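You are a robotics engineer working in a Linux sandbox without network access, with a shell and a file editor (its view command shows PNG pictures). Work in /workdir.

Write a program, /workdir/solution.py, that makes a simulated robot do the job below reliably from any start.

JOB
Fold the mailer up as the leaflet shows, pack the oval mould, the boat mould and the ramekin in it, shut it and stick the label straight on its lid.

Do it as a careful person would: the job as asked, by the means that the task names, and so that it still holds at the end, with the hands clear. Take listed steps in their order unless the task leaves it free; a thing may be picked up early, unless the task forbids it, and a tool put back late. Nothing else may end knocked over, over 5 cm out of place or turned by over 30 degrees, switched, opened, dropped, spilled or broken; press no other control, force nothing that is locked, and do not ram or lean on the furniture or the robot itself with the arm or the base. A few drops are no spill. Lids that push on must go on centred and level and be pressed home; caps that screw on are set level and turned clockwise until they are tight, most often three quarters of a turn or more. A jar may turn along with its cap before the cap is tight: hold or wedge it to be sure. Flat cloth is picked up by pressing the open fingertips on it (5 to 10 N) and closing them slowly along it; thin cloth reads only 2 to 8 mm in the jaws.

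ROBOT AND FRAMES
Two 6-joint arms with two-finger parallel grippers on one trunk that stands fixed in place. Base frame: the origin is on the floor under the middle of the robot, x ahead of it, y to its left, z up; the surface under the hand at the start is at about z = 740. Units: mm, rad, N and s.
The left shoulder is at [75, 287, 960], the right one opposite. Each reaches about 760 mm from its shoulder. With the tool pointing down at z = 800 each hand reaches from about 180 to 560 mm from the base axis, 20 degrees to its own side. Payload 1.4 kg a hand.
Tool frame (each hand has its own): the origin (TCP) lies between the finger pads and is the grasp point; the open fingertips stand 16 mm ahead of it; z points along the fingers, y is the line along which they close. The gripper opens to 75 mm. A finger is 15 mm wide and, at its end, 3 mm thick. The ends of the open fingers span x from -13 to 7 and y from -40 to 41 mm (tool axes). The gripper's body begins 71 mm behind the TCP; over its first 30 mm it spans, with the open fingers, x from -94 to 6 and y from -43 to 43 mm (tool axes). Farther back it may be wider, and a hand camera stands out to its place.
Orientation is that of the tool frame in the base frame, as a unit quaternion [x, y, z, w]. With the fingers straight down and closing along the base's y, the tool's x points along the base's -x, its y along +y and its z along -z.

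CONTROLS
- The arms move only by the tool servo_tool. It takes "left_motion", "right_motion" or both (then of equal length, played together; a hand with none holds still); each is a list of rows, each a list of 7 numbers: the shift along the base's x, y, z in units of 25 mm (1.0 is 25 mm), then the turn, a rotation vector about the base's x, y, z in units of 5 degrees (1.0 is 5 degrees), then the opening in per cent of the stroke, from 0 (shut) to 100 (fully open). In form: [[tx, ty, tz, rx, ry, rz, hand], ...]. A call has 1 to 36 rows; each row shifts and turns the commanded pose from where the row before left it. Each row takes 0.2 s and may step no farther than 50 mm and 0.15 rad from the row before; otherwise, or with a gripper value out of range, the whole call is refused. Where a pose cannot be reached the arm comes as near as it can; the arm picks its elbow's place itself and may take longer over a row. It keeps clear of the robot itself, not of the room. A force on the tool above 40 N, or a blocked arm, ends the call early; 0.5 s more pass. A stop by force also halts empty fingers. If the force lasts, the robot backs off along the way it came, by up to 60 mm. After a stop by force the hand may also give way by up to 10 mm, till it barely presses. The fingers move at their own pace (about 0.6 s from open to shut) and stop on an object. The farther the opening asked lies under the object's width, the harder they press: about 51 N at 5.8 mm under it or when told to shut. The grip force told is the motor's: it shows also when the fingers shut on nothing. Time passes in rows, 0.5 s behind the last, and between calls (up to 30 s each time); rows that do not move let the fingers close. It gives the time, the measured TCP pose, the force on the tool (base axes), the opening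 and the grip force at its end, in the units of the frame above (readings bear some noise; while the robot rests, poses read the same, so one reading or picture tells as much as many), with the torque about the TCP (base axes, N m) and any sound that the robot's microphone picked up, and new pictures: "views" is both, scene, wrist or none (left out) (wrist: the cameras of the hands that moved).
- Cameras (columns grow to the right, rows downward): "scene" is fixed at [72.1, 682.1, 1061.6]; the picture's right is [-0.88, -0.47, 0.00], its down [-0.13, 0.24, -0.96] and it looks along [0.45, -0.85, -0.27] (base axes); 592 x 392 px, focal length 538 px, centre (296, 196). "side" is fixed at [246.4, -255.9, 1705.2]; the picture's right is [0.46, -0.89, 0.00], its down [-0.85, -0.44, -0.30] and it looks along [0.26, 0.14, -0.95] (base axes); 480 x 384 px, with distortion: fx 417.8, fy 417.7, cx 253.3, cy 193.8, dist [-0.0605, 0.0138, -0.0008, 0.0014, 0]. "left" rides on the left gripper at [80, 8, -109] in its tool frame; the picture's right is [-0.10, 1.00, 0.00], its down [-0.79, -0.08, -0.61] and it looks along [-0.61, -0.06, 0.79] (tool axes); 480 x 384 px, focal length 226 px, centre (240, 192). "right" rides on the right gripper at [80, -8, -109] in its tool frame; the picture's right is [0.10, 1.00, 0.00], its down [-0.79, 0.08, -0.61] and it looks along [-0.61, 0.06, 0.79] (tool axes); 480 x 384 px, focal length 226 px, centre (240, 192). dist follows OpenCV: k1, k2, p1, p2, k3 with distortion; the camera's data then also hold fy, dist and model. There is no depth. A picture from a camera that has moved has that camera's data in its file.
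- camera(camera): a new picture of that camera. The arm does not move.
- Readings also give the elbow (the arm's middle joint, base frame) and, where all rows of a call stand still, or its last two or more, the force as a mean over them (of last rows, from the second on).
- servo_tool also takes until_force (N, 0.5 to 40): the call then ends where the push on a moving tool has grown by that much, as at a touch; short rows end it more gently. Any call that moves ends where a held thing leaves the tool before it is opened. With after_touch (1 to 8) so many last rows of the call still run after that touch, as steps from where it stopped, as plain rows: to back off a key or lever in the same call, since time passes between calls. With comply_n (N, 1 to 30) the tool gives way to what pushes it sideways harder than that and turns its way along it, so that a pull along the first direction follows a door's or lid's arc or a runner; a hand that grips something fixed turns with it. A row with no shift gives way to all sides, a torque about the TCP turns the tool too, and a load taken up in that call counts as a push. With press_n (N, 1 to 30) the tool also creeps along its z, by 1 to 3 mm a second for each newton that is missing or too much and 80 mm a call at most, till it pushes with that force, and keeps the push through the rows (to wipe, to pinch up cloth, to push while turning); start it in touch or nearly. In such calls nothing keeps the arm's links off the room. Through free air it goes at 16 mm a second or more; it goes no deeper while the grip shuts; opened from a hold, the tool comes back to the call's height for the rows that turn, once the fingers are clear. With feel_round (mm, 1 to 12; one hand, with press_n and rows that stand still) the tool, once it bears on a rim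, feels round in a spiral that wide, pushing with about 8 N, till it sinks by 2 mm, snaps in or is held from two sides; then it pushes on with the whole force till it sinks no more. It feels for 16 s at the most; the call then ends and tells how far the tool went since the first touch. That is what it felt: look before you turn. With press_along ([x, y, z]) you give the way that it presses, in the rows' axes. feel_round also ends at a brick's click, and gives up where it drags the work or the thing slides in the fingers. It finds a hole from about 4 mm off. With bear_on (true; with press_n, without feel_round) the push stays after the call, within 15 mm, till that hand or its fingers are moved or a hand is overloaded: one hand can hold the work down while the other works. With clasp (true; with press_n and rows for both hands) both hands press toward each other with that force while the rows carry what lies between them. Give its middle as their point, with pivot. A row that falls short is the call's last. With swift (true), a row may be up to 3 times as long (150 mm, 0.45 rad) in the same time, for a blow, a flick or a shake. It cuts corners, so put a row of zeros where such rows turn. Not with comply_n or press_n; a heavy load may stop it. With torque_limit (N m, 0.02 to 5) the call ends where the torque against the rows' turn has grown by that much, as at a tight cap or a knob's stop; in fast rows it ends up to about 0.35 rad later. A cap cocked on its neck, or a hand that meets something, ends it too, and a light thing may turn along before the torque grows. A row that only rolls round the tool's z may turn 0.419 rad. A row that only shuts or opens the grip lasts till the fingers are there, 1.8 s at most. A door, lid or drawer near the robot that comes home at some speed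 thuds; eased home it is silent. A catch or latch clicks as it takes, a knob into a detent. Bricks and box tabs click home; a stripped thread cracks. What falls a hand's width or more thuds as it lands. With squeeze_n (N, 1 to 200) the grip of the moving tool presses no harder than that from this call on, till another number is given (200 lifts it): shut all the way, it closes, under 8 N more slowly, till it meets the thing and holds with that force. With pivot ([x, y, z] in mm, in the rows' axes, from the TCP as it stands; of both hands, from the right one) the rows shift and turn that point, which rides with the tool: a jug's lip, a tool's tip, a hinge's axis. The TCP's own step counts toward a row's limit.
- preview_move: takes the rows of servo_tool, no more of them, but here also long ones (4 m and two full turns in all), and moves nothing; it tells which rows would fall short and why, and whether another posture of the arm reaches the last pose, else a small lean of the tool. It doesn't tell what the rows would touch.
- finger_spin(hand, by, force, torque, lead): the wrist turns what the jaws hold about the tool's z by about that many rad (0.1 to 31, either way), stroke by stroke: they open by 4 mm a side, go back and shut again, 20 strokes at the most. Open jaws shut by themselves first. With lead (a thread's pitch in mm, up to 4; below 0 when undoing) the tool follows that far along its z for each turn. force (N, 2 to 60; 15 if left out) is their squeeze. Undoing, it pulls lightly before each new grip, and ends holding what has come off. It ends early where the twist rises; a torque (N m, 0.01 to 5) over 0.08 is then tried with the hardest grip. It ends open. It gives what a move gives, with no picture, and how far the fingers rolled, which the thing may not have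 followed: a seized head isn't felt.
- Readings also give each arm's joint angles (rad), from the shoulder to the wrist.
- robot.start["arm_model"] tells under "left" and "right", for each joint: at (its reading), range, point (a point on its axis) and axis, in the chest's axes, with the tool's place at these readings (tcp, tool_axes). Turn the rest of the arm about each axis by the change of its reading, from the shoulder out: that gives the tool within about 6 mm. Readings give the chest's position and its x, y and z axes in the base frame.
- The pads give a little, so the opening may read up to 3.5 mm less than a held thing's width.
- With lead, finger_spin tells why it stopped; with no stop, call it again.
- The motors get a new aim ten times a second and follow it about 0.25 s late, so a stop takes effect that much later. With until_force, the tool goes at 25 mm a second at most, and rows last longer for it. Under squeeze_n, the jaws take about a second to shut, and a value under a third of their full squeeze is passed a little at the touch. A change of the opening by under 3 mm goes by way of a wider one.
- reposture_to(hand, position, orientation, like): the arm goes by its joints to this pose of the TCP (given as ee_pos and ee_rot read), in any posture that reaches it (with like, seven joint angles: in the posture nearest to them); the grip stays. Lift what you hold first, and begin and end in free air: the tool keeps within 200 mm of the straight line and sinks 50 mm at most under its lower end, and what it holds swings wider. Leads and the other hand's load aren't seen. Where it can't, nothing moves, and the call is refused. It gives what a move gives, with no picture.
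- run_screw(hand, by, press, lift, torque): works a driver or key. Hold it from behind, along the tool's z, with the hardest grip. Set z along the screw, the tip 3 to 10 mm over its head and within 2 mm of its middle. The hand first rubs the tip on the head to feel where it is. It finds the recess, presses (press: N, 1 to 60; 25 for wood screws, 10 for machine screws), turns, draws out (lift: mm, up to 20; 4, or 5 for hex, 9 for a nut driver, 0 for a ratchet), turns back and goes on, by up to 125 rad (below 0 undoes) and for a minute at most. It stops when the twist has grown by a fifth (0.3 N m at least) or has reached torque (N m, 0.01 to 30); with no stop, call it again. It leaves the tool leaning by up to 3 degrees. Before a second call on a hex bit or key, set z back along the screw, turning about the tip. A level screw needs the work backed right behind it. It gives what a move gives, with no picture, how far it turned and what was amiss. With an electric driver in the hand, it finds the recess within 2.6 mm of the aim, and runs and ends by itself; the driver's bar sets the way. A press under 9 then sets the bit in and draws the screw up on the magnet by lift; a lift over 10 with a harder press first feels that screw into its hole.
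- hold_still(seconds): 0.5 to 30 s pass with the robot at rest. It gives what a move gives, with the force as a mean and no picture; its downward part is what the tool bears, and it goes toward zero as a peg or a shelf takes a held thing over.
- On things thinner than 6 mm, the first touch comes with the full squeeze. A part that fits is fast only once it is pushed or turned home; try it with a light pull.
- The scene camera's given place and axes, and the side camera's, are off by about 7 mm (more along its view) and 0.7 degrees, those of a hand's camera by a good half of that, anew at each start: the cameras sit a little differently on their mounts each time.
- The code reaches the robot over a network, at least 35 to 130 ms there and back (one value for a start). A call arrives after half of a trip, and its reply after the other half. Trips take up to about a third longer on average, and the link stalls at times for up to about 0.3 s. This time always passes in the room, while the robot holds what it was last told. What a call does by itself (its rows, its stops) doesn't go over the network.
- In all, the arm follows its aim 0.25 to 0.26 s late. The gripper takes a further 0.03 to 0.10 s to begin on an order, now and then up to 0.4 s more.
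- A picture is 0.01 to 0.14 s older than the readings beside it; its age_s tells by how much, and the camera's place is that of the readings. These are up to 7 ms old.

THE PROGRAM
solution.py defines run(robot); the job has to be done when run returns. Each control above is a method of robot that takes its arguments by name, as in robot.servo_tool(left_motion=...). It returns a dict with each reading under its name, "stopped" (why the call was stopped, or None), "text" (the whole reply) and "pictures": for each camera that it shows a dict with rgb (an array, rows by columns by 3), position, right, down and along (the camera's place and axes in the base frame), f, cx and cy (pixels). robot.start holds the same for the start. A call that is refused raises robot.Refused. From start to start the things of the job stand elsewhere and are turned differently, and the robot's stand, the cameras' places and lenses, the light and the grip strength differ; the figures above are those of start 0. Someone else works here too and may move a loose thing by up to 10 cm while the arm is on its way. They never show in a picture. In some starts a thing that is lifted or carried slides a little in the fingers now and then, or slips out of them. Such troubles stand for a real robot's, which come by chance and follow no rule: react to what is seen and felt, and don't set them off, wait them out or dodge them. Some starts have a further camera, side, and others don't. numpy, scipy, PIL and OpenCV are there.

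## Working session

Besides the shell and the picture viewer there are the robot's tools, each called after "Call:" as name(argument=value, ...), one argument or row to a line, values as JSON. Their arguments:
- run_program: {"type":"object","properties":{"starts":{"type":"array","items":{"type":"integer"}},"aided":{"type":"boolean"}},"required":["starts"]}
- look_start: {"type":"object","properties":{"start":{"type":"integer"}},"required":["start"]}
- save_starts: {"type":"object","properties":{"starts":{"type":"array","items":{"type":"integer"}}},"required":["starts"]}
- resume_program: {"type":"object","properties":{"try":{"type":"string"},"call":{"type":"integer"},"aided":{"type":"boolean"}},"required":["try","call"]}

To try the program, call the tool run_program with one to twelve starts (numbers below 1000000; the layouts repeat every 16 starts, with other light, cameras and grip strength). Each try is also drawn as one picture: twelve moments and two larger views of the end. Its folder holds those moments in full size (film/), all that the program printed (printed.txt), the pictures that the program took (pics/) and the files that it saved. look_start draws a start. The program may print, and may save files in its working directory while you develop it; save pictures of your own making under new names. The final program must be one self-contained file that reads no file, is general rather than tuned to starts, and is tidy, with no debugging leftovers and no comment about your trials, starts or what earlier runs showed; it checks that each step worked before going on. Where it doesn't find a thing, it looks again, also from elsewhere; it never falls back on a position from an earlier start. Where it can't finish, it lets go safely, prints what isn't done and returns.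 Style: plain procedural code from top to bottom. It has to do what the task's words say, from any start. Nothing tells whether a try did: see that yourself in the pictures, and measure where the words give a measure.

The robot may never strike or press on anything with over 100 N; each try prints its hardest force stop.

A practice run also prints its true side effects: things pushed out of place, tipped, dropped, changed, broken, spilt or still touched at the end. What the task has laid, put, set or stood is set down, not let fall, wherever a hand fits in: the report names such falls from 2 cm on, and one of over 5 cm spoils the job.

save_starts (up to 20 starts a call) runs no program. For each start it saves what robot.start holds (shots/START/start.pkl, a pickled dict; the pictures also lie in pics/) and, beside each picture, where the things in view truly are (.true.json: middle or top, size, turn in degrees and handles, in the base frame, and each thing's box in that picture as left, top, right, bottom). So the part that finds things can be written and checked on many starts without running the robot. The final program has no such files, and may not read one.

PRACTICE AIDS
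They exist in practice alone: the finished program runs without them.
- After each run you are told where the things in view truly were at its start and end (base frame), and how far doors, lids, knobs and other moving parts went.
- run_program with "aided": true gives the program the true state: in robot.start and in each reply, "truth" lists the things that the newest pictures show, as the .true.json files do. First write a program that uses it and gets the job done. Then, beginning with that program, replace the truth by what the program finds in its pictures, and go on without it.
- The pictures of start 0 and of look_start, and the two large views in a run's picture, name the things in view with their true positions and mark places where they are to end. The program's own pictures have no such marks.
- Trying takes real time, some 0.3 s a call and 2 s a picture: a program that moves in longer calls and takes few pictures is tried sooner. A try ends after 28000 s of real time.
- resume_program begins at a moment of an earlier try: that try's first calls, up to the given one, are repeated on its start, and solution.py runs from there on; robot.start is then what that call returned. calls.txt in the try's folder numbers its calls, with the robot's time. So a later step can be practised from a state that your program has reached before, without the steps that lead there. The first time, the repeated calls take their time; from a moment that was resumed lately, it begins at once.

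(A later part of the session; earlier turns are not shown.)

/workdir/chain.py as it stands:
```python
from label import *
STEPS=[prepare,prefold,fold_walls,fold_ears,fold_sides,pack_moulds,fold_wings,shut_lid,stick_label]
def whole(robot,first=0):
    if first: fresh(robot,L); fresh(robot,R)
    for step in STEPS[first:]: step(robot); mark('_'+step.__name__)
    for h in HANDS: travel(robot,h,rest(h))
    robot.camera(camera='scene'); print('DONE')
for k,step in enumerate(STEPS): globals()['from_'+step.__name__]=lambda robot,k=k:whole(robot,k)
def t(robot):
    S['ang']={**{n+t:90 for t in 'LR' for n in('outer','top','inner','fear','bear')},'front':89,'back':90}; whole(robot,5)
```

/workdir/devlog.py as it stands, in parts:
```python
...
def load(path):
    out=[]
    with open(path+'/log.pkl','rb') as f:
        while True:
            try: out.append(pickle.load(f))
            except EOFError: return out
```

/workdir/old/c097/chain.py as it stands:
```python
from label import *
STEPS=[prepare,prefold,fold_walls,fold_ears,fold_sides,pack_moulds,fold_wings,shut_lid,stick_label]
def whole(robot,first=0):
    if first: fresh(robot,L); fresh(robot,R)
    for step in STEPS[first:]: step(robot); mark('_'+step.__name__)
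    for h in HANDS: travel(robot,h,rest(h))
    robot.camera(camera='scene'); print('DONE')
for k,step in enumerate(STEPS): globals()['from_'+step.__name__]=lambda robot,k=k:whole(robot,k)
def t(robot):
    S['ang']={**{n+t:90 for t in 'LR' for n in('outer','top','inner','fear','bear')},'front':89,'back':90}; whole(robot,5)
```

```bash
cd /workdir; cat devlog.py; cat t11.py
```

```text
import pickle, copy
class Proxy:
    def __init__(s,robot,state=None):
        s._r=robot; s.start=robot.start; s.Refused=robot.Refused; s._f=open('log.pkl','wb'); s.n=0; s.known={}; s.tag=''; s.last=robot.start
        s._dump('start',{},robot.start)
    def _dump(s,name,kw,r):
        s.known.update({a['name']:a for a in r.get('truth') or []})
        pickle.dump(dict(n=s.n,name=name,kw=kw,r=r,tag=s.tag),s._f); s._f.flush()
    def __getattr__(s,name):
        f=getattr(s._r,name)
        def call(**kw):
            r=f(**kw); s.n+=1; s._dump(name,kw,r); s.last=r; return r
        return call
def load(path):
    out=[]
    with open(path+'/log.pkl','rb') as f:
        while True:
            try: out.append(pickle.load(f))
            except EOFError: return out
import devlog,sys,numpy as np,dev
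np.set_printoptions(precision=1,suppress=True,linewidth=200)
L=devlog.load('runs/'+sys.argv[1]); h=sys.argv[2]; names=sys.argv[5:]
for e in L[int(sys.argv[3]):int(sys.argv[4])+1]:
    r=e['r']; t={dev.short(a['name']):a.get('now',a.get('centre')) for a in r.get('truth') or []}
    print(e['n'],e['name'][:5],len(e['kw'].get(h+'_motion',[])),r.get(h+'_ee_pos'),r.get(h+'_ft_force'),r.get(h+'_width'),r.get(h+'_grip_force'),(r.get('stopped') or '')[:40],*[f'{n}={t[n]}' for n in names if n in t])
```

```bash
cd /workdir && grep -n "table\|blank\|park" runs/106_start63/out.txt | cut -c1-150; python3 t11.py 106_start63 left 117 141 mailer back "" 2>&1 | cut -c1-200; python3 - <<'EE'
import devlog
L=devlog.load('runs/106_start63')
k={}
for e in L:
    for a in e['r'].get('truth') or []:
        if a['name'] not in k: k[a['name']]=a
        if a['name']=='mailer' and 115<e['n']<142: print(e['n'],a['centre'],a['yaw'],a['tilt'])
for n,a in k.items():
    if not n.startswith('mailer'): print(a)
EE
cat room.py
```

```text
5:42 table [ 195.3 -484.9] first [322.   36.9]
9:45 park [250. 280.] 59.99999999999999
16:63 ramekin parked [122.3 302.1  11. ] yaw 57 tilt 0 [740.0, 762.0] 28.3
19:66 park [502. 220.] -59.99999999999999
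26:81 boat parked [296.6 111.5   8. ] yaw 85 tilt 0 [740.0, 757.0] 27.8
30:84 blank [ -9.7 -73. ] 33.6
40:101 blank [-6.1 -2.1] 6.3
50:117 blank [ 2.2 -1.6] 0.7
117 camer 0 None None None None  back=0.0 =[450.0, -294.0, 815.0]
118 servo 10 [255.3, 50.1, 830.0] [-0.6, 1.0, 2.8] 74.9 0.1  back=0.0 =[450.0, -294.0, 815.0]
119 servo 0 [255.1, 50.2, 829.8] [-0.5, 1.8, 2.5] 74.9 0.0  back=0.0 =[450.0, -294.0, 815.0]
120 servo 0 [255.0, 50.2, 829.7] [0.2, 1.3, 2.3] 74.9 0.1  back=0.0 =[450.0, -294.0, 815.0]
121 servo 0 [255.0, 50.2, 829.6] [-1.1, 1.2, 3.2] 74.9 0.1  back=0.0 =[450.0, -294.0, 815.0]
122 servo 0 [254.9, 50.2, 829.6] [-0.9, 1.1, 1.9] 74.9 0.0  back=0.0 =[450.0, -294.0, 815.0]
123 servo 0 [254.9, 50.6, 829.4] [-0.9, 1.7, 2.4] 74.9 0.1  back=0.0 =[450.0, -294.0, 815.0]
124 servo 5 [250.5, 49.8, 766.0] [0.4, -0.2, 3.5] 74.9 0.1  back=-0.0 =[450.0, -294.0, 815.0]
125 servo 1 [250.5, 49.7, 766.1] [-0.9, 2.9, 1.4] 74.9 0.0  back=-0.0 =[450.0, -294.0, 815.0]
126 servo 4 [248.6, 50.4, 761.8] [0.8, 2.1, 10.7] 74.6 0.1  back=-0.0 =[450.0, -294.0, 815.0]
127 servo 7 [259.8, 54.2, 762.6] [-10.2, 5.1, 8.3] 75.2 0.8  back=-0.0 =[450.0, -294.0, 815.0]
128 servo 15 [272.7, 54.9, 823.1] [-7.5, -0.9, -2.9] 75.2 1.7  back=19.1 =[450.0, -294.0, 815.0]
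129 servo 13 [252.9, 47.3, 784.3] [3.4, -2.3, -1.8] 74.6 0.1  back=4.4 =[450.0, -294.0, 815.0]
130 servo 4 [249.6, 51.6, 765.4] [0.8, -0.8, 3.6] 74.6 0.1  back=3.7 =[450.0, -294.0, 815.0]
131 servo 4 [249.3, 52.2, 761.5] [-1.4, -1.2, 11.3] 74.5 0.0  back=1.6 =[450.0, -294.0, 815.0]
132 servo 7 [257.5, 53.9, 761.8] [-8.9, 4.1, 9.2] 75.2 1.3  back=1.2 =[450.0, -294.0, 815.0]
133 servo 18 [277.0, 55.4, 844.4] [0.6, -4.8, 0.0] 75.2 1.2  back=26.6 =[450.0, -294.0, 815.0]
134 servo 19 [322.5, 54.0, 883.1] [4.9, -3.3, -0.4] 2.7 52.8  back=63.1 =[450.0, -294.0, 815.0]
135 servo 0 [323.3, 54.0, 884.9] [3.6, -2.9, 1.0] 2.7 53.0  back=61.3 =[450.0, -294.0, 815.0]
136 servo 16 [266.2, 48.4, 794.6] [1.0, 0.4, 4.7] 2.7 52.7  back=6.7 =[450.0, -294.0, 815.0]
137 servo 3 [273.4, 54.1, 791.9] [-5.3, 3.0, 4.0] 2.7 53.0  back=5.0 =[450.0, -294.0, 815.0]
138 servo 0 [273.6, 54.1, 791.8] [-6.0, 3.5, 3.8] 2.7 53.1  back=4.9 =[450.0, -294.0, 815.0]
139 servo 0 [273.7, 54.1, 791.8] [-5.1, 3.8, 3.3] 2.7 52.4  back=4.9 =[450.0, -294.0, 815.0]
140 hold_ 0 [273.7, 54.1, 791.8] [-4.6, 3.1, 3.2] 2.7 53.0  back=4.9 =[450.0, -294.0, 815.0]
141 camer 0 None None None None  back=4.9 =[450.0, -294.0, 815.0]
116 [337.0, 31.0, 742.0] -90.0 0
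117 [337.0, 31.0, 742.0] -90.0 0
118 [337.0, 31.0, 742.0] -90.0 0
119 [337.0, 31.0, 742.0] -90.0 0
120 [337.0, 31.0, 742.0] -90.0 0
121 [337.0, 31.0, 742.0] -90.0 0
122 [337.0, 31.0, 742.0] -90.0 0
123 [337.0, 31.0, 742.0] -90.0 0
124 [337.0, 31.0, 742.0] -90.0 0
125 [337.0, 31.0, 742.0] -90.0 0
126 [337.0, 31.0, 742.0] -90.0 0
127 [337.0, 31.0, 742.0] -90.0 0
128 [340.0, 31.0, 759.0] -90.0 19
129 [337.0, 31.0, 745.0] -90.0 4
130 [337.0, 31.0, 745.0] -90.0 4
131 [337.0, 31.0, 743.0] -90.0 2
132 [337.0, 31.0, 743.0] -90.0 1
133 [343.0, 31.0, 765.0] -90.0 27
134 [366.0, 31.0, 788.0] -90.0 63
135 [367.0, 31.0, 790.0] -90.0 64
136 [343.0, 28.0, 745.0] -89.0 4
137 [347.0, 31.0, 743.0] -90.0 2
138 [347.0, 31.0, 743.0] -90.0 2
139 [347.0, 31.0, 743.0] -90.0 2
140 [347.0, 31.0, 743.0] -90.0 2
141 [347.0, 31.0, 743.0] -90.0 2
{'name': 'oval mould', 'centre': [366.0, -331.0, 749.0], 'size': [54.0, 81.0, 19.0], 'yaw': 49.0, 'tilt': 0, 'foot_top_z': [740.0, 759.0]}
{'name': 'boat mould', 'centre': [436.0, 140.0, 751.0], 'size': [34.0, 82.0, 17.0], 'yaw': -15.0, 'tilt': 0, 'foot_top_z': [743.0, 760.0]}
{'name': 'ramekin', 'centre': [321.0, 251.0, 751.0], 'size': [52.0, 52.0, 22.0], 'yaw': 89.0, 'tilt': 0, 'foot_top_z': [740.0, 762.0]}
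{'name': 'label', 'centre': [450.0, -294.0, 815.0], 'size': [52.0, 76.0, 0.0], 'yaw': -83.0, 'tilt': 0, 'foot_top_z': [815.0, 816.0]}
{'name': 'label feeder', 'centre': [495.0, -289.0, 777.0], 'size': [120.0, 118.0, 75.0], 'yaw': -83.0, 'tilt': 0, 'foot_top_z': [740.0, 815.0]}
{'name': 'fluted gold cup', 'centre': [344.0, 350.0, 753.0], 'size': [45.0, 45.0, 26.0], 'yaw': -128.0, 'tilt': 0, 'foot_top_z': [740.0, 766.0]}
{'name': 'plain silver cup', 'centre': [268.0, 350.0, 753.0], 'size': [45.0, 45.0, 26.0], 'yaw': -128.0, 'tilt': 0, 'foot_top_z': [740.0, 766.0]}
{'name': 'leaflet', 'centre': [702.0, -66.0, 873.0], 'size': [420.0, 193.0, 265.0], 'yaw': -90.0, 'tilt': 0, 'foot_top_z': [740.0, 1005.0]}
from find import *
def box_gap(p,centre,half):
    d=np.abs(p-centre)-half; return np.linalg.norm(np.maximum(d,0),axis=-1)+np.minimum(d.max(-1),0)
def balls(h,q,w):
    """centres and radii of balls that stand for the arm; the first six are the fingers' ends"""
    T,P,A=fk(h,q); both=lambda p:[[x,s*y,z,r] for x,y,z,r in p for s in(1,-1)]
    hand=np.array(both([(1,w/2+1,14,3),(-6,w/2+2,-3,9),(-6,w/2+5,-22,12),(-24,w/2+3,-22,11),(-45,w/2+10,-45,16),(-82,w/2+14,-56,14),(-6,w/2+14,-52,14)])+both([(x,34,z,14) for x in(-82,-44,-6) for z in(-74,-90)])
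        +[[88,8*SIDE[h],-118,23],[45,4*SIDE[h],-118,8],[-44,0,-135,32],[-44,0,-175,32]]+S[h].get('load',[]))
    arm=[P[4],P[4]+A[4]*40,P[3]+A[3]*12,P[3]-A[3]*12,*[P[3]+(P[2]-P[3])*t for t in(0.25,0.5,0.75,1)]]
    return np.r_[at(T,hand[:,:3]),arm],np.r_[hand[:,3],[38]*len(arm)]
def room_gap(h,q,w,spare=0,parts=False):
    """the arm's least distance from all that stands about; the first balls may be spared the table"""
    c,r=balls(h,q,w); p=at(inv(S['table']),c); gaps=dict(stand=box_gap(c,[0,0,821],[165,435,39])-r,wall=p[:,1]+15-r,table=(box_gap(p,[500,500,-15],[500,500,15])-r)[spare:])
    gaps['leaflet']=np.maximum((398+0.45*p[:,2]-p[:,0])*0.9,p[:,1]-634)-r; gaps['neighbour']=np.max([803-p[:,1],on_grid(S['bare'],c)-5,p[:,2]-30],0)-r
    for name,B in S.get('moulds',{}).items():
        a,b,height=MOULDS[name][:3]
        if name!=S.get('wanted'): gaps[name]=box_gap(at(inv(B),c),0,[a-12,b-12,height-12])-12-r
    if S.get('standing'): p=at(inv(S['box']),c); gaps['box']=box_gap(p,[0,0,30],[55,90,31])-r
    if S.get('standing') and not S['ang'].get('lid'): gaps['lid']=box_gap(p,[54,0,135],[10,125,78])-r
    if 'label' in S: p=at(inv(S['label']),c); gaps['feeder']=np.minimum(box_gap(p,[45,0,-38],[59,60,38]),box_gap(p,0,[41,29,3]))-r
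    return {k:round(float(g.min())) for k,g in gaps.items()} if parts else min(g.min() for g in gaps.values())
def arms_gap(h,q,w,other):
    c,r=balls(h,q,w); return (np.linalg.norm(c[:,None]-other[0],axis=-1)-r[:,None]-other[1]).min()-25
def reach(h,T,seed=None):
    """joint angles for a pose with some travel to spare, or None"""
    for q in ([seed] if seed is not None else [])+[[0.3,0.4,1.0,0.7,1.57,j] for j in(0,1.4,-1.4)]:
        q,e=ik(h,T,q,30)
        if e<0.5:
            read=q-S[h]['off']; return q if np.all((read>LO+0.04)&(read<HI-0.04)) and q[2]>0.42 else None
def margin(h,poses,w):
    least=1e3; q=None
    for T in poses:
        q=reach(h,T,q)
        if q is None: return -1e3
        least=min(least,room_gap(h,q,w,6))
    return least
def between(h,q0,q1):
    n=int(max(np.abs(q1-q0).max()/0.13,np.linalg.norm((fk(h,q0)[0]-fk(h,q1)[0])[:3,3])/35))+1
    return [q0+(q1-q0)*k/n for k in range(1,n+1)]
DETOURS=sorted(([x,y,z] for x in(0,-50,50,-110,110) for y in(0,-60,60,-130,130) for z in(0,25,60,110,170)),key=np.linalg.norm)
def swing(h,T,grip=None):
    """rows that lead to a pose by turning all joints evenly, with the least detour that keeps the arm clear"""
    w=S[h]['grip'] if grip is None else grip; q0=ik(h,S[h]['aim'],joints(h))[0]; q1=reach(h,T,q0); q1=ik(h,T,q0)[0] if q1 is None else q1
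    other=balls(OTHER[h],joints(OTHER[h]),S[OTHER[h]]['grip']); gap=lambda q:min(room_gap(h,q,w),arms_gap(h,q,w,other))
    ends=[(q,gap(q)-3) for q in(q0,q1)]; middle=(q0+q1)/2; best=(-1e9,None)
    for d in DETOURS:
        via=np.clip(ik(h,shifted(fk(h,middle)[0],d),middle,6)[0],LO+0.1,HI-0.1); way=between(h,q0,via)+between(h,via,q1); least=1e9
        for q in way:
            least=min(least,gap(q)-min(18,*[g+20*np.abs(q-end).max() for end,g in ends]))
            if least<best[0]: break
        best=max(best,(least,way),key=lambda b:b[0])
        if least>0: break
    print('swing',h,d,round(best[0]),[round(g) for _,g in ends])
    return [(fk(h,q)[0],w,np.zeros(3)) for q in best[1]+[q1]]
def travel(robot,h,T,grip=None):
    r=play(robot,{h:swing(h,T,grip)})
    if S[h].get('unsure') and tip(h)[2]>TABLE+110 and not S[h].get('load'): fresh(robot,h); r=go(robot,h,T)
    return r
```

```bash
cd /workdir && sed -n '350,451p' runs/105_start56/calls.txt | awk '{printf "%s:%s:%s ", $1,$2,substr($4,1,4)}'; echo; grep -n "spy\|pick\|park\|seen \[" runs/106_start56/out.txt | cut -c1-120; grep -h " pick 0 \| pick 35 " runs/10[346]_*/out.txt | awk '{print $3,$4}' | sort | awk '{a[$1]=a[$1]" "$2} END{for(k in a)print k,a[k]}'; cat find.py
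```

```text
350:659.4:serv 351:661.9:serv 352:662.8:serv 353:664.6:serv 354:665.7:hold 355:665.7:came 356:667.8:serv 357:672.0:serv 358:673.1:hold 359:673.2:came 360:680.0:serv 361:681.1:hold 362:681.1:came 363:683.0:serv 364:684.0:hold 365:684.1:came 366:685.6:serv 367:688.3:serv 368:689.4:hold 369:689.4:came 370:692.3:serv 371:693.4:hold 372:693.4:came 373:695.2:serv 374:696.2:hold 375:696.3:came 376:697.6:serv 377:700.2:serv 378:701.1:serv 379:702.3:serv 380:703.3:serv 381:705.5:serv 382:707.0:serv 383:708.1:hold 384:709.2:hold 385:709.2:came 386:711.3:serv 387:712.3:hold 388:712.4:came 389:713.7:serv 390:714.7:hold 391:714.8:came 392:716.3:serv 393:718.3:serv 394:719.3:serv 395:720.8:serv 396:721.7:serv 397:723.9:serv 398:726.9:serv 399:728.0:hold 400:728.0:came 401:731.2:serv 402:732.2:hold 403:732.3:came 404:733.6:serv 405:734.6:hold 406:734.7:came 407:736.3:serv 408:739.0:serv 409:740.0:serv 410:742.0:serv 411:743.0:serv 412:744.0:serv 413:747.0:serv 414:748.0:hold 415:748.1:came 416:750.7:serv 417:751.7:hold 418:752.8:hold 419:752.9:came 420:754.7:serv 421:755.8:hold 422:755.9:came 423:757.6:serv 424:760.2:serv 425:761.2:serv 426:763.0:serv 427:763.9:serv 428:766.1:serv 429:767.6:serv 430:768.7:hold 431:769.8:hold 432:769.8:came 433:771.8:serv 434:772.9:hold 435:772.9:came 436:774.1:serv 437:775.2:hold 438:775.3:came 439:776.6:serv 440:778.5:serv 441:779.5:serv 442:780.9:serv 443:781.9:serv 444:784.1:serv 445:785.5:serv 446:787.5:serv 447:788.9:serv 448:790.3:serv 449:792.5:serv 450:795.2:serv 
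8:46 spy 0.9656983445324374
9:46 park [430. 220.] -90.0
11:49 pick 35 0.92 [ 0.7 -0. ] -2
12:52 pick 0 0.84 [-0.  -0.1] 0
16:63 ramekin parked [151. 336.  11.] yaw 41 tilt 0 [740.0, 762.0] 28.2
160:347 spy 0.9502419615426709
161:347 seen [ 279.2 -425.3] ease -15.09198220234532
162:347 park [ 286. -356.] 29.999999999999996
164:350 pick 35 0.82 [ 0.3 -0.1] 0
165:353 pick 0 0.78 [-0.4 -0.1] 1
169:364 oval parked [-112.7 -324.1    9. ] yaw 34 tilt 0 [740.0, 759.0] 28.1
171:367 spy 0.942767684384977
172:367 seen [ 283.8 -353.3] ease 12.443705430741835
174:370 pick 35 0.8 [ 0.1 -1.6] -1
175:373 pick 0 0.98 [1.4 0.3] -1
188:409 spy 0.7767912834426944
189:409 seen [510.7 165.6] ease 13.133141080540332
191:412 pick 35 0.58 [-5.2 -0. ] 0
192:417 pick 0 0.66 [-1.2  1. ] -3
204:449 spy 0.863095300257345
205:449 seen [428.4 215.9] ease 13.948146324993536
207:452 pick 35 0.86 [-1.8 -0.3] -6
208:457 pick 0 0.86 [-1.3 -0.3] 3
0  0.0 0.48 0.51 0.55 0.56 0.59 0.6 0.62 0.62 0.63 0.63 0.64 0.64 0.64 0.64 0.64 0.65 0.65 0.66 0.66 0.66 0.66 0.67 0.69 0.7 0.72 0.72 0.73 0.73 0.74 0.75 0.75 0.75 0.76 0.76 0.76 0.76 0.77 0.77 0.77 0.77 0.77 0.78 0.78 0.78 0.79 0.79 0.79 0.79 0.79 0.8 0.81 0.81 0.81 0.81 0.81 0.81 0.81 0.82 0.82 0.82 0.82 0.82 0.82 0.82 0.82 0.82 0.82 0.82 0.82 0.82 0.83 0.83 0.84 0.84 0.84 0.84 0.84 0.84 0.85 0.85 0.85 0.85 0.85 0.85 0.85 0.86 0.86 0.86 0.86 0.87 0.87 0.87 0.87 0.87 0.87 0.87 0.88 0.88 0.88 0.88 0.88 0.89 0.89 0.89 0.9 0.9 0.9 0.9 0.9 0.91 0.91 0.91 0.92 0.93 0.93 0.94 0.95 0.95 0.96 0.96 0.96 0.96 0.96 0.97 0.97 0.97 0.97 0.97 0.97 0.97 0.98 0.98 0.98 0.98 0.98 0.99
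35  0.42 0.45 0.47 0.51 0.52 0.52 0.53 0.53 0.54 0.55 0.56 0.58 0.58 0.58 0.6 0.62 0.62 0.63 0.63 0.64 0.65 0.66 0.66 0.67 0.67 0.67 0.68 0.68 0.69 0.69 0.7 0.7 0.71 0.72 0.73 0.73 0.74 0.74 0.74 0.75 0.75 0.75 0.75 0.75 0.75 0.75 0.75 0.76 0.76 0.77 0.77 0.78 0.79 0.8 0.8 0.8 0.81 0.81 0.81 0.82 0.82 0.82 0.82 0.82 0.83 0.83 0.83 0.84 0.84 0.86 0.86 0.86 0.86 0.86 0.86 0.87 0.87 0.87 0.87 0.88 0.88 0.88 0.88 0.88 0.89 0.89 0.89 0.89 0.89 0.9 0.9 0.9 0.9 0.91 0.91 0.91 0.91 0.91 0.91 0.92 0.92 0.92 0.92 0.92 0.92 0.92 0.93 0.93 0.93 0.93 0.93 0.94 0.94 0.94 0.94 0.94 0.94 0.94 0.95 0.95 0.95 0.95 0.95 0.95 0.95 0.95 0.96 0.96 0.96 0.97 0.97 0.97 0.97 0.97 0.97 0.98 0.98
from cal import *
MOULDS={'oval':(40.5,27,19),'boat':(41,17,17),'ramekin':(26,26,22)}
CELL=3.0
GRID=np.stack(np.meshgrid(np.arange(130,860,CELL),np.arange(-680,560,CELL),indexing='ij'),-1)
PATCH=np.stack(np.meshgrid(*[np.arange(-22,23)*CELL]*2,indexing='ij'),-1)
def mean_over(image,shape): return cv2.filter2D(image,-1,np.float32(shape/shape.sum()))
def tinted(v):
    if 'grey' not in v:
        rg,gb,total=chroma(v['rgb']); green=(rg<-0.035)&(gb>0.015)
        v.update(grey=np.clip((0.075-gb-0.5*np.abs(rg))/0.065,0,1),green=green,light=total/np.median(total[green] if green.any() else total))
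    return v
def from_above(v,image,z,outside=0):
    P=np.dstack([GRID,np.full(GRID.shape[:2],z)]); u=proj(v['C'],P).astype(np.float32)
    return cv2.remap(np.where(v['mask']>0,outside,image).astype(np.float32),u[...,0],u[...,1],cv2.INTER_LINEAR,borderValue=outside)
def on_grid(image,p): return map_coordinates(image,np.moveaxis((p[...,:2]-GRID[0,0])/CELL,-1,0),order=1,mode='nearest')
def find_table(views):
    """the frame of the table's front right corner"""
    front=[]; right=[]
    for v in map(tinted,views):
        top=cv2.morphologyEx(np.float32(v['green']),cv2.MORPH_OPEN,np.ones((5,5))); soft=cv2.GaussianBlur(top,(0,0),2)
        rim=(top>cv2.erode(top,np.ones((3,3))))&(cv2.dilate(v['mask'],np.ones((7,7)))==0)&(cv2.dilate(v['grey'],np.ones((7,7)))>0.5)
        u=np.argwhere(rim)[:,::-1]; n=np.c_[cv2.Sobel(soft,-1,1,0)[rim],cv2.Sobel(soft,-1,0,1)[rim]]; n/=np.linalg.norm(n,axis=1)[:,None]+1e-6
        p=on_plane(v['C'],u,TABLE); d=on_plane(v['C'],u+np.c_[-n[:,1],n[:,0]],TABLE)-p; d/=np.linalg.norm(d,axis=1)[:,None]+1e-6
        low=on_plane(v['C'],u,TABLE-25); near=np.linalg.norm(p-v['C'][:3,3],axis=1)<650
        front.append(np.where(low[:,:1]>p[:,:1],low,p)[near&(d[:,1]<-0.9),:2]); right.append(p[near&(d[:,0]>0.9)&(p[:,1]<-250),:2])
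    front=np.concatenate(front); right=np.concatenate(right)
    if len(front)<100 or len(right)<30: return None
    def peak(x):
        g=np.arange(x.min(),x.max()+1); votes=np.exp(-((x[:,None]-g)/3)**2).sum(0); return votes.max(),g[votes.argmax()]
    (_,x),a=max((peak(front[::3]@planar(0,0,a)[:2,0]),a) for a in np.arange(-5,5.1,0.25))
    R=planar(0,0,a)[:2,:2]
    return planar(*R@[x,peak(right@R[:,1])[1]],a)
def bare_map(views,B):
    """for each place the distance from anything but bare table and the flat blank"""
    votes=total=0
    for v in map(tinted,views):
        d=np.linalg.norm(GRID-v['C'][:2,3],axis=-1); weight=from_above(v,np.ones_like(v['grey']),TABLE)/(1+(d/(v['C'][2,3]-TABLE))**2)**3
        votes=votes+weight*from_above(v,v['green'],TABLE); total=total+weight
    card=blank_gap((GRID-B[:2,3])@B[:2,:2])<8
    bare=cv2.morphologyEx(np.uint8((votes>0.5*total)&(total>1e-3)|card),cv2.MORPH_CLOSE,cv2.getStructuringElement(cv2.MORPH_ELLIPSE,(11,11)))
    return cv2.distanceTransform(bare,cv2.DIST_L2,5)*CELL
def mould_points(name):
    """the rim, and the ramekin's foot; a tin's outside mirrors the table and does not show"""
    a,b,h=MOULDS[name]; t=np.linspace(0,2*np.pi,72,endpoint=False); rim=np.c_[a*np.cos(t),b*np.sin(t),h+0*t]
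    return np.r_[rim,rim*[0.93,0.93,0]] if name=='ramekin' else rim
def fit_mould(v,name,B,reaches=(7,5,3,2,2)):
    """match a mould's outline to the picture; gives its pose and the share of the outline that fits"""
    t=np.linspace(0,2*np.pi,48,endpoint=False); n=np.c_[np.cos(t),np.sin(t)]; M=mould_points(name); C=v['C']
    moved=lambda x:B@pose(rotv([0,0,np.radians(x[2])]),[x[0],x[1],0]); x=np.zeros(4)
    for reach in reaches:
        P=M[(proj(C,at(moved(x),M))@n.T).argmax(0)]; u=proj(C,at(moved(x),P))+n*(0.7+x[3]); k=np.clip(np.int32(u),0,[479,383])
        off,g=find_edges(v['grey'],u,n,reach); ok=(g>0.25)&(v['mask'][k[:,1],k[:,0]]==0)
        gaps=lambda x:((proj(C,at(moved(x),P))-u)*n).sum(1)+0.7+x[3]-off
        w=ok/np.sqrt(1+(gaps(x)/(reach/3))**2); x=solve(lambda x:np.r_[gaps(x)*w,x*[0.03,0.03,0.02,6]],x,1,0.01)
    inside=map_coordinates(v['grey'],(u-n*3).T[::-1],order=1,mode='nearest')
    return moved(x),np.mean(ok*inside*np.exp(-(gaps(x)*np.linalg.norm(B[:3,3]-C[:3,3])/FOC/1.6)**2))
def find_mould(v,name,near=None,most=130):
    """the place in this view that looks most like the mould, and how well it does"""
    a,b,h=MOULDS[name]; grey=from_above(tinted(v),v['grey'],TABLE+h-3,0.4)
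    turns=np.arange(-90,90,15) if a>b else [0]; scores=[]
    for t in turns:
        p=PATCH@planar(0,0,t)[:2,:2]; oval=lambda d:np.hypot(p[...,0]/(a+d),p[...,1]/(b+d))<1
        scores.append(mean_over(grey,oval(-2))-mean_over(grey,oval(11)&~oval(4)))
    x,y=np.moveaxis((GRID-S['table'][:2,3])@S['table'][:2,:2],-1,0); ours=(x>5)&(y>10)&((y<800)|(S['bare']>10))&((x<390)|(y>650))
    if 'label' in S: ours&=np.abs((GRID-S['label'][:2,3])@S['label'][:2,:2]-[40,0]).max(-1)>68
    for other,B in S['moulds'].items(): ours&=(np.linalg.norm(GRID-B[:2,3],axis=-1)>35)|(other==name)
    score=np.max(scores,0)*ours*(np.linalg.norm(GRID-near[:2],axis=-1)<most if near is not None else 1); found=[(0,None)]
    for _ in range(5):
        i=np.unravel_index(score.argmax(),score.shape)
        if score[i]<0.45: break
        B=planar(*GRID[i],turns[np.argmax([s[i] for s in scores])]); B,share=fit_mould(v,name,B); score[np.linalg.norm(GRID-GRID[i],axis=-1)<25]=0
        light=np.median(map_coordinates(v['light'],proj(v['C'],at(B,mould_points(name)[:72]*[0.7,0.7,1])).T[::-1],order=1,mode='nearest'))
        found.append((share*on_grid(ours*1.,B[None,:2,3])[0]*(1 if (light<1.15)==(name=='boat') else 0.8),B))
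    return max(found,key=lambda f:f[0])
def find_label(v,z=TABLE+75):
    """the label on its feeder: a white oblong on dark blue"""
    light=tinted(v)['light']; white=from_above(v,(light>1.6)&(v['grey']>0.5),z); blue=from_above(v,(chroma(v['rgb'])[1]<-0.005)&(light<1.3),z); best=(1.55,None)
    for a in range(-80,81,4):
        x,y=np.moveaxis(PATCH@planar(0,0,a)[:2,:2],-1,0); y=np.abs(y)
        score=mean_over(white,(np.abs(x)<37)&(y<25))+mean_over(blue,(x>-5)&(x<54)&(y<41)&((x>40)|(y>28)))
        i=np.unravel_index(score.argmax(),score.shape); best=max(best,(score[i],raised(planar(*GRID[i],a),z-TABLE)),key=lambda b:b[0])
    return None if best[1] is None else fit_label(v,best[1],(6,5,4,2,2))
def label_outline():
    t=np.linspace(-0.85,0.85,12); o=np.ones(12)
    return np.r_[np.c_[38*t,26*o],np.c_[38*t,-26*o],np.c_[38*o,26*t],np.c_[-38*o,26*t]],np.repeat([[0,1],[0,-1],[1,0],[-1,0]],12,0)
def fit_label(v,B,reaches=(5,4,2,2),least=0.6,level=100):
    P,N=[np.c_[a,np.zeros(48)] for a in label_outline()]; C=v['C']; f=v['rgb'][...,2].astype(np.float32)
    moved=lambda x:nudge(B,x); x=np.zeros(6)
    for reach in reaches:
        u=proj(C,at(moved(x),P)); t=proj(C,at(moved(x),P+np.cross([0,0,1],N)))-u; n=np.c_[-t[:,1],t[:,0]]/np.linalg.norm(t,axis=1)[:,None]
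        n*=np.sign(((proj(C,at(moved(x),P+N))-u)*n).sum(1))[:,None]; off,g=find_edges(f,u,n,reach); k=np.clip(np.int32(u),0,[479,383]); ok=(g>15)&(v['mask'][k[:,1],k[:,0]]==0)
        gaps=lambda x:((proj(C,at(moved(x),P))-u)*n).sum(1)+0.35-off
        w=ok/np.sqrt(1+(gaps(x)/(reach/3))**2); x=solve(lambda x:np.r_[gaps(x)*w,x*[level,level,0.03,0.03,0.03,0.3]],x,1,0.01)
    return moved(x) if np.mean(ok&(np.abs(gaps(x))<1))>least else None
```

View /workdir/runs/105_start56/film.png

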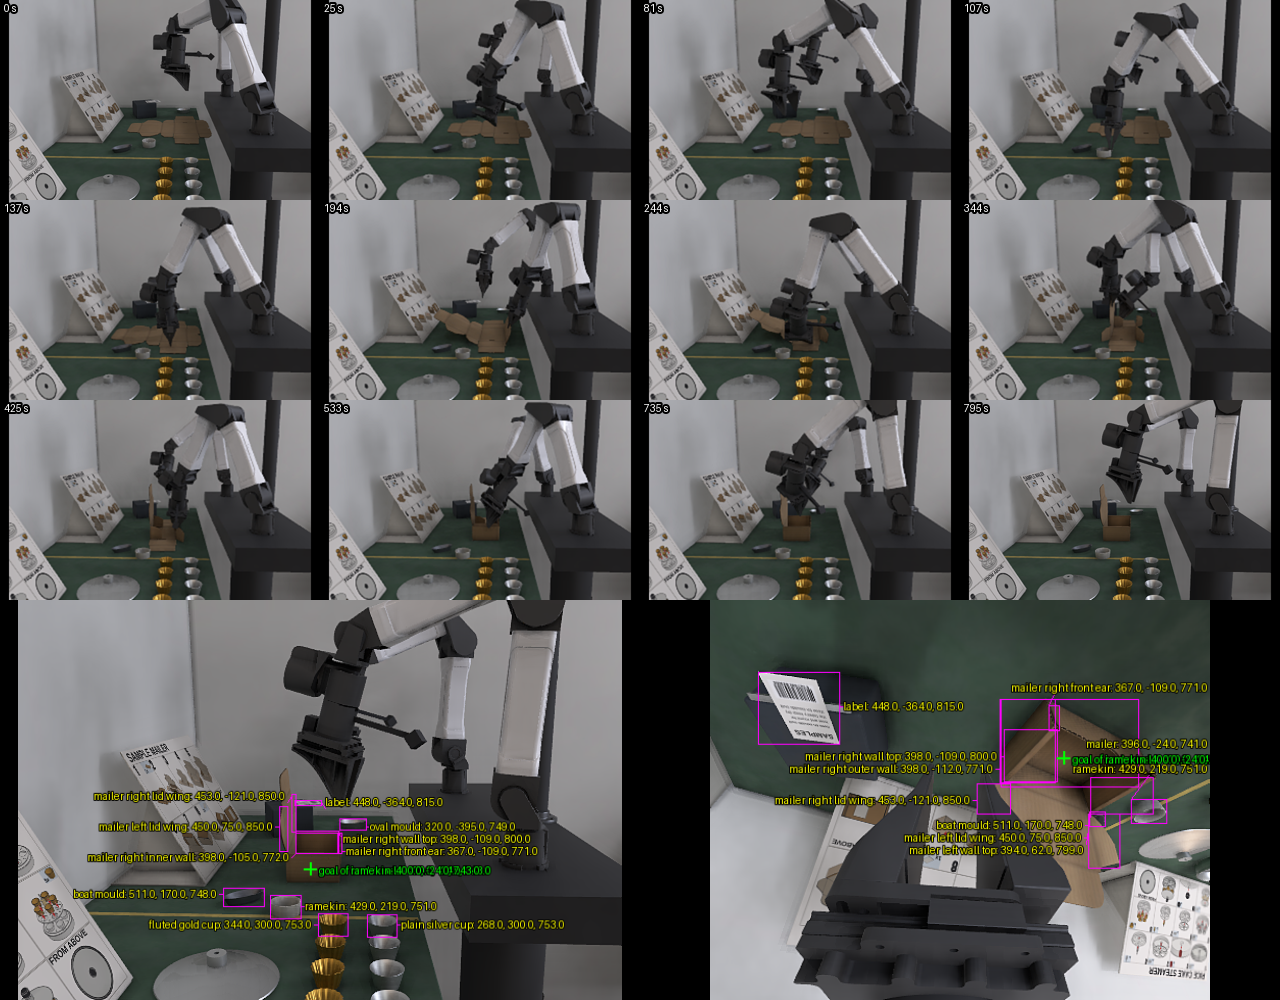

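```bash
cd /workdir && sed -n '347,385p' runs/106_start56/calls.txt | awk '{printf "%s:%s:%s ", $1,$2,substr($4,1,4)}'; echo; sed -n '160,186p' runs/106_start56/out.txt | cut -c1-150; ls runs/106_start56 | head -30 | tr '\n' ' '; ls -la runs/106_start56/log.pkl; cat dry.py
```

```text
347:673.1:came 348:679.4:serv 349:680.5:hold 350:680.6:came 351:682.4:serv 352:683.5:hold 353:683.5:came 354:685.0:serv 355:685.8:serv 356:686.5:serv 357:687.9:serv 358:688.9:serv 359:690.7:serv 360:692.4:serv 361:693.8:serv 362:695.0:serv 363:696.4:serv 364:698.6:serv 365:701.3:serv 366:702.4:hold 367:702.4:came 368:706.0:serv 369:707.1:hold 370:707.1:came 371:709.1:serv 372:710.2:hold 373:710.2:came 374:711.7:serv 375:713.1:serv 376:714.0:serv 377:715.6:serv 378:719.5:serv 379:720.2:serv 380:722.1:serv 381:723.1:hold 382:723.2:came 383:727.0:serv 384:729.9:serv 385:731.7:serv 
347 spy 0.9502419615426709
347 seen [ 279.2 -425.3] ease -15.09198220234532
347 park [ 286. -356.] 29.999999999999996
347 swing right [0, 0, 0] 56 [45, 73]
350 pick 35 0.82 [ 0.3 -0.1] 0
353 pick 0 0.78 [-0.4 -0.1] 1
357 oval at [-119.9 -396.     9. ] yaw 23 tilt 0 [740.0, 759.0] 27.9
359 oval up [-115.9 -392.    47. ] yaw 28 tilt 2 [776.0, 798.0] 3.0
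359 swing right [0, 0, 0] 14 [30, 30]
364 oval parked [-112.7 -324.1    9. ] yaw 34 tilt 0 [740.0, 759.0] 28.1
364 swing right [0, 0, 0] 53 [61, 100]
367 spy 0.942767684384977
367 seen [ 283.8 -353.3] ease 12.443705430741835
367 swing right [0, 0, 0] 17 [104, 32]
370 pick 35 0.8 [ 0.1 -1.6] -1
373 pick 0 0.98 [1.4 0.3] -1
375 oval at [-112.7 -324.1    9. ] yaw 34 tilt 0 [740.0, 759.0] 27.8
377 oval up [-110.7 -328.1   48. ] yaw 37 tilt 4 [776.0, 799.0] 3.2
377 swing right [50, 60, 0] 2 [18, 3]
382 obs left 0.65 moved [0.7 4.9] 0.9 err [-1.2  2.1] -0.3  outerR~81 topR~79
384 oval over [-3.5 30.1 89. ] yaw 4 tilt 8 [816.0, 842.0] 3.2
393 oval down [-2.3 40.  15. ] yaw 3 tilt 8 [742.0, 768.0] 3.2
395 oval off [-2.1 52.  12. ] yaw 5 tilt 0 [743.0, 762.0] 16.2
400 obs right 0.65 moved [-0.8 -0.3] 0.2 err [-2.9 -3. ] -1.0  outerL~80 topL~78
401 packed 0.65260900965802
401 MARK oval
405 obs left 0.66 moved [1.  4.4] 0.6 err [-1.8  1.3] -0.4  topR~78
calls.txt film.png held.pkl held.png obs107.pkl obs128.pkl obs158.pkl obs169.pkl obs179.pkl obs190.pkl obs196.pkl obs203.pkl obs214.pkl obs223.pkl obs233.pkl obs240.pkl obs249.pkl obs258.pkl obs268.pkl obs287.pkl obs294.pkl obs303.pkl obs313.pkl obs335.pkl obs343.pkl obs382.pkl obs400.pkl obs405.pkl obs429.pkl obs445.pkl import sys,pickle,builtins,time,traceback,types
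import chain,core,dev,room,begin,seen,pack,label,lid,steps,pre,ops,cal,find
from chain import *
MODS=[sys.modules[n] for n in 'chain core room begin seen pack label lid steps pre ops cal find'.split()]; REP={}
def put(name,f):
    for m in MODS: setattr(m,name,f)
def who():
    f=sys._getframe(2)
    while f.f_code.co_name in('go','run_keys','travel','both','press','push','settle','fplay','carry'): f=f.f_back
    return f.f_code.co_name
def note(k,v): k=(who(),k); REP[k]=min(REP.get(k,1e9),round(v))
def fplay(robot,tracks,*a,**k):
    n=max(map(len,tracks.values())); q={h:joints(h) for h in HANDS}; w={h:S[h]['grip'] for h in HANDS}
    for i in [*range(0,n,2),n-1]:
        for h,t in tracks.items():
            T,w[h],F=t[min(i,len(t)-1)]; q[h],e=ik(h,T,q[h]); read=q[h]-S[h]['off']; over=np.maximum(read-HI,LO-read).max()
            if e>2: note(h[0]+' reach',-e)
            if over>0.01: note(h[0]+' limit',-np.degrees(over))
            for name,g in room_gap(h,q[h],w[h],6,True).items():
                if g<6 and name not in('box','lid'): note(h[0]+' '+name,g)
                if g<-5 and name=='feeder' and 'V' in sys.argv[0]+__import__('os').environ.get('V',''): out(who(),at(inv(S['box'])@T,TIP).round(),g,S['label'][:3,3].round(),round(heading(S['label'])),S['table'][:2,3].round())
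        g=arms_gap(L,q[L],w[L],balls(R,q[R],w[R]))
        if g<0: note('arms',g)
    for h,t in tracks.items():
        S[h].update(q=q[h]-S[h]['off']-sag(h,q[h]),aim=t[-1][0],grip=t[-1][1],F=t[-1][2]); S['r'][h+'_width']=max(t[-1][1],2.5)
    S['heard']=['click']; return S['r']
def fjaw(robot,h,w): S[h]['grip']=w; S['r'][h+'_width']=max(w,2.5); S['heard']=['click']; return w,0
put('play',fplay); put('jaw',fjaw); put('settle',lambda *a:None); put('look',lambda r,h:{}); put('P',lambda *a:None); put('W',lambda:''); put('A',lambda *a:''); put('mark',lambda n:None)
put('packed',lambda n:1); put('sight_box',lambda v:(1,S['box'],S['ang'],None)); put('audit',lambda *a:None); put('fold_seen',lambda v,f,n:S['ang'][n]); put('tinted',lambda v:v); put('keep',lambda *a:None)
put('find_mould',lambda v,n,*a:(1,S['moulds'][n])); put('fit_mould',lambda v,n,B,*a:(B,1)); put('find_label',lambda v:S['label']); put("fit_label",lambda v,B,*a:B if a else None); put('measure_blank',lambda v,B:v.update(C=B,seen=np.eye(4)) or True)
dev.R[0]=types.SimpleNamespace(known={},n=0); out=sys.stdout.write; out=lambda *a:sys.stdout.write(" ".join(map(str,a))+"\n"); put('print',lambda *a,**k:None)
for s in sys.argv[1:]:
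    S.clear(); S.update(pickle.load(open(f'/workdir/pics/S{s.rstrip("f")}.pkl','rb'))); REP.clear(); t0=time.time(); S['ang']={}; S['wanted']=None
    if s[-1]=='f': S['table'][0,3]=354; S['box'][0,3]=440
    choose_places(); edge=S['table'][0,3]; y=S['work'][1,3]
    S['r']={h+k:75 for h in HANDS for k in('_width','_grip_force','_ft_force')}
    for h in HANDS: S[h].update(q=reach(h,rest(h))-S[h]['off'],grip=75,F=np.zeros(3),aim=rest(h))
    try:
        for h in HANDS: travel(None,h,rest(h))
        clear_way(None)
        for step in STEPS[1:]: step(None)
        for h in HANDS: travel(None,h,rest(h))
    except Exception: out(traceback.format_exc()[-500:])
    out('==',s,round(edge),round(y),round(time.time()-t0),'; '.join(f'{a}:{b} {v}' for (a,b),v in REP.items()))ls: cannot access 'runs/106_start56/log.pkl': No such file or directory
```

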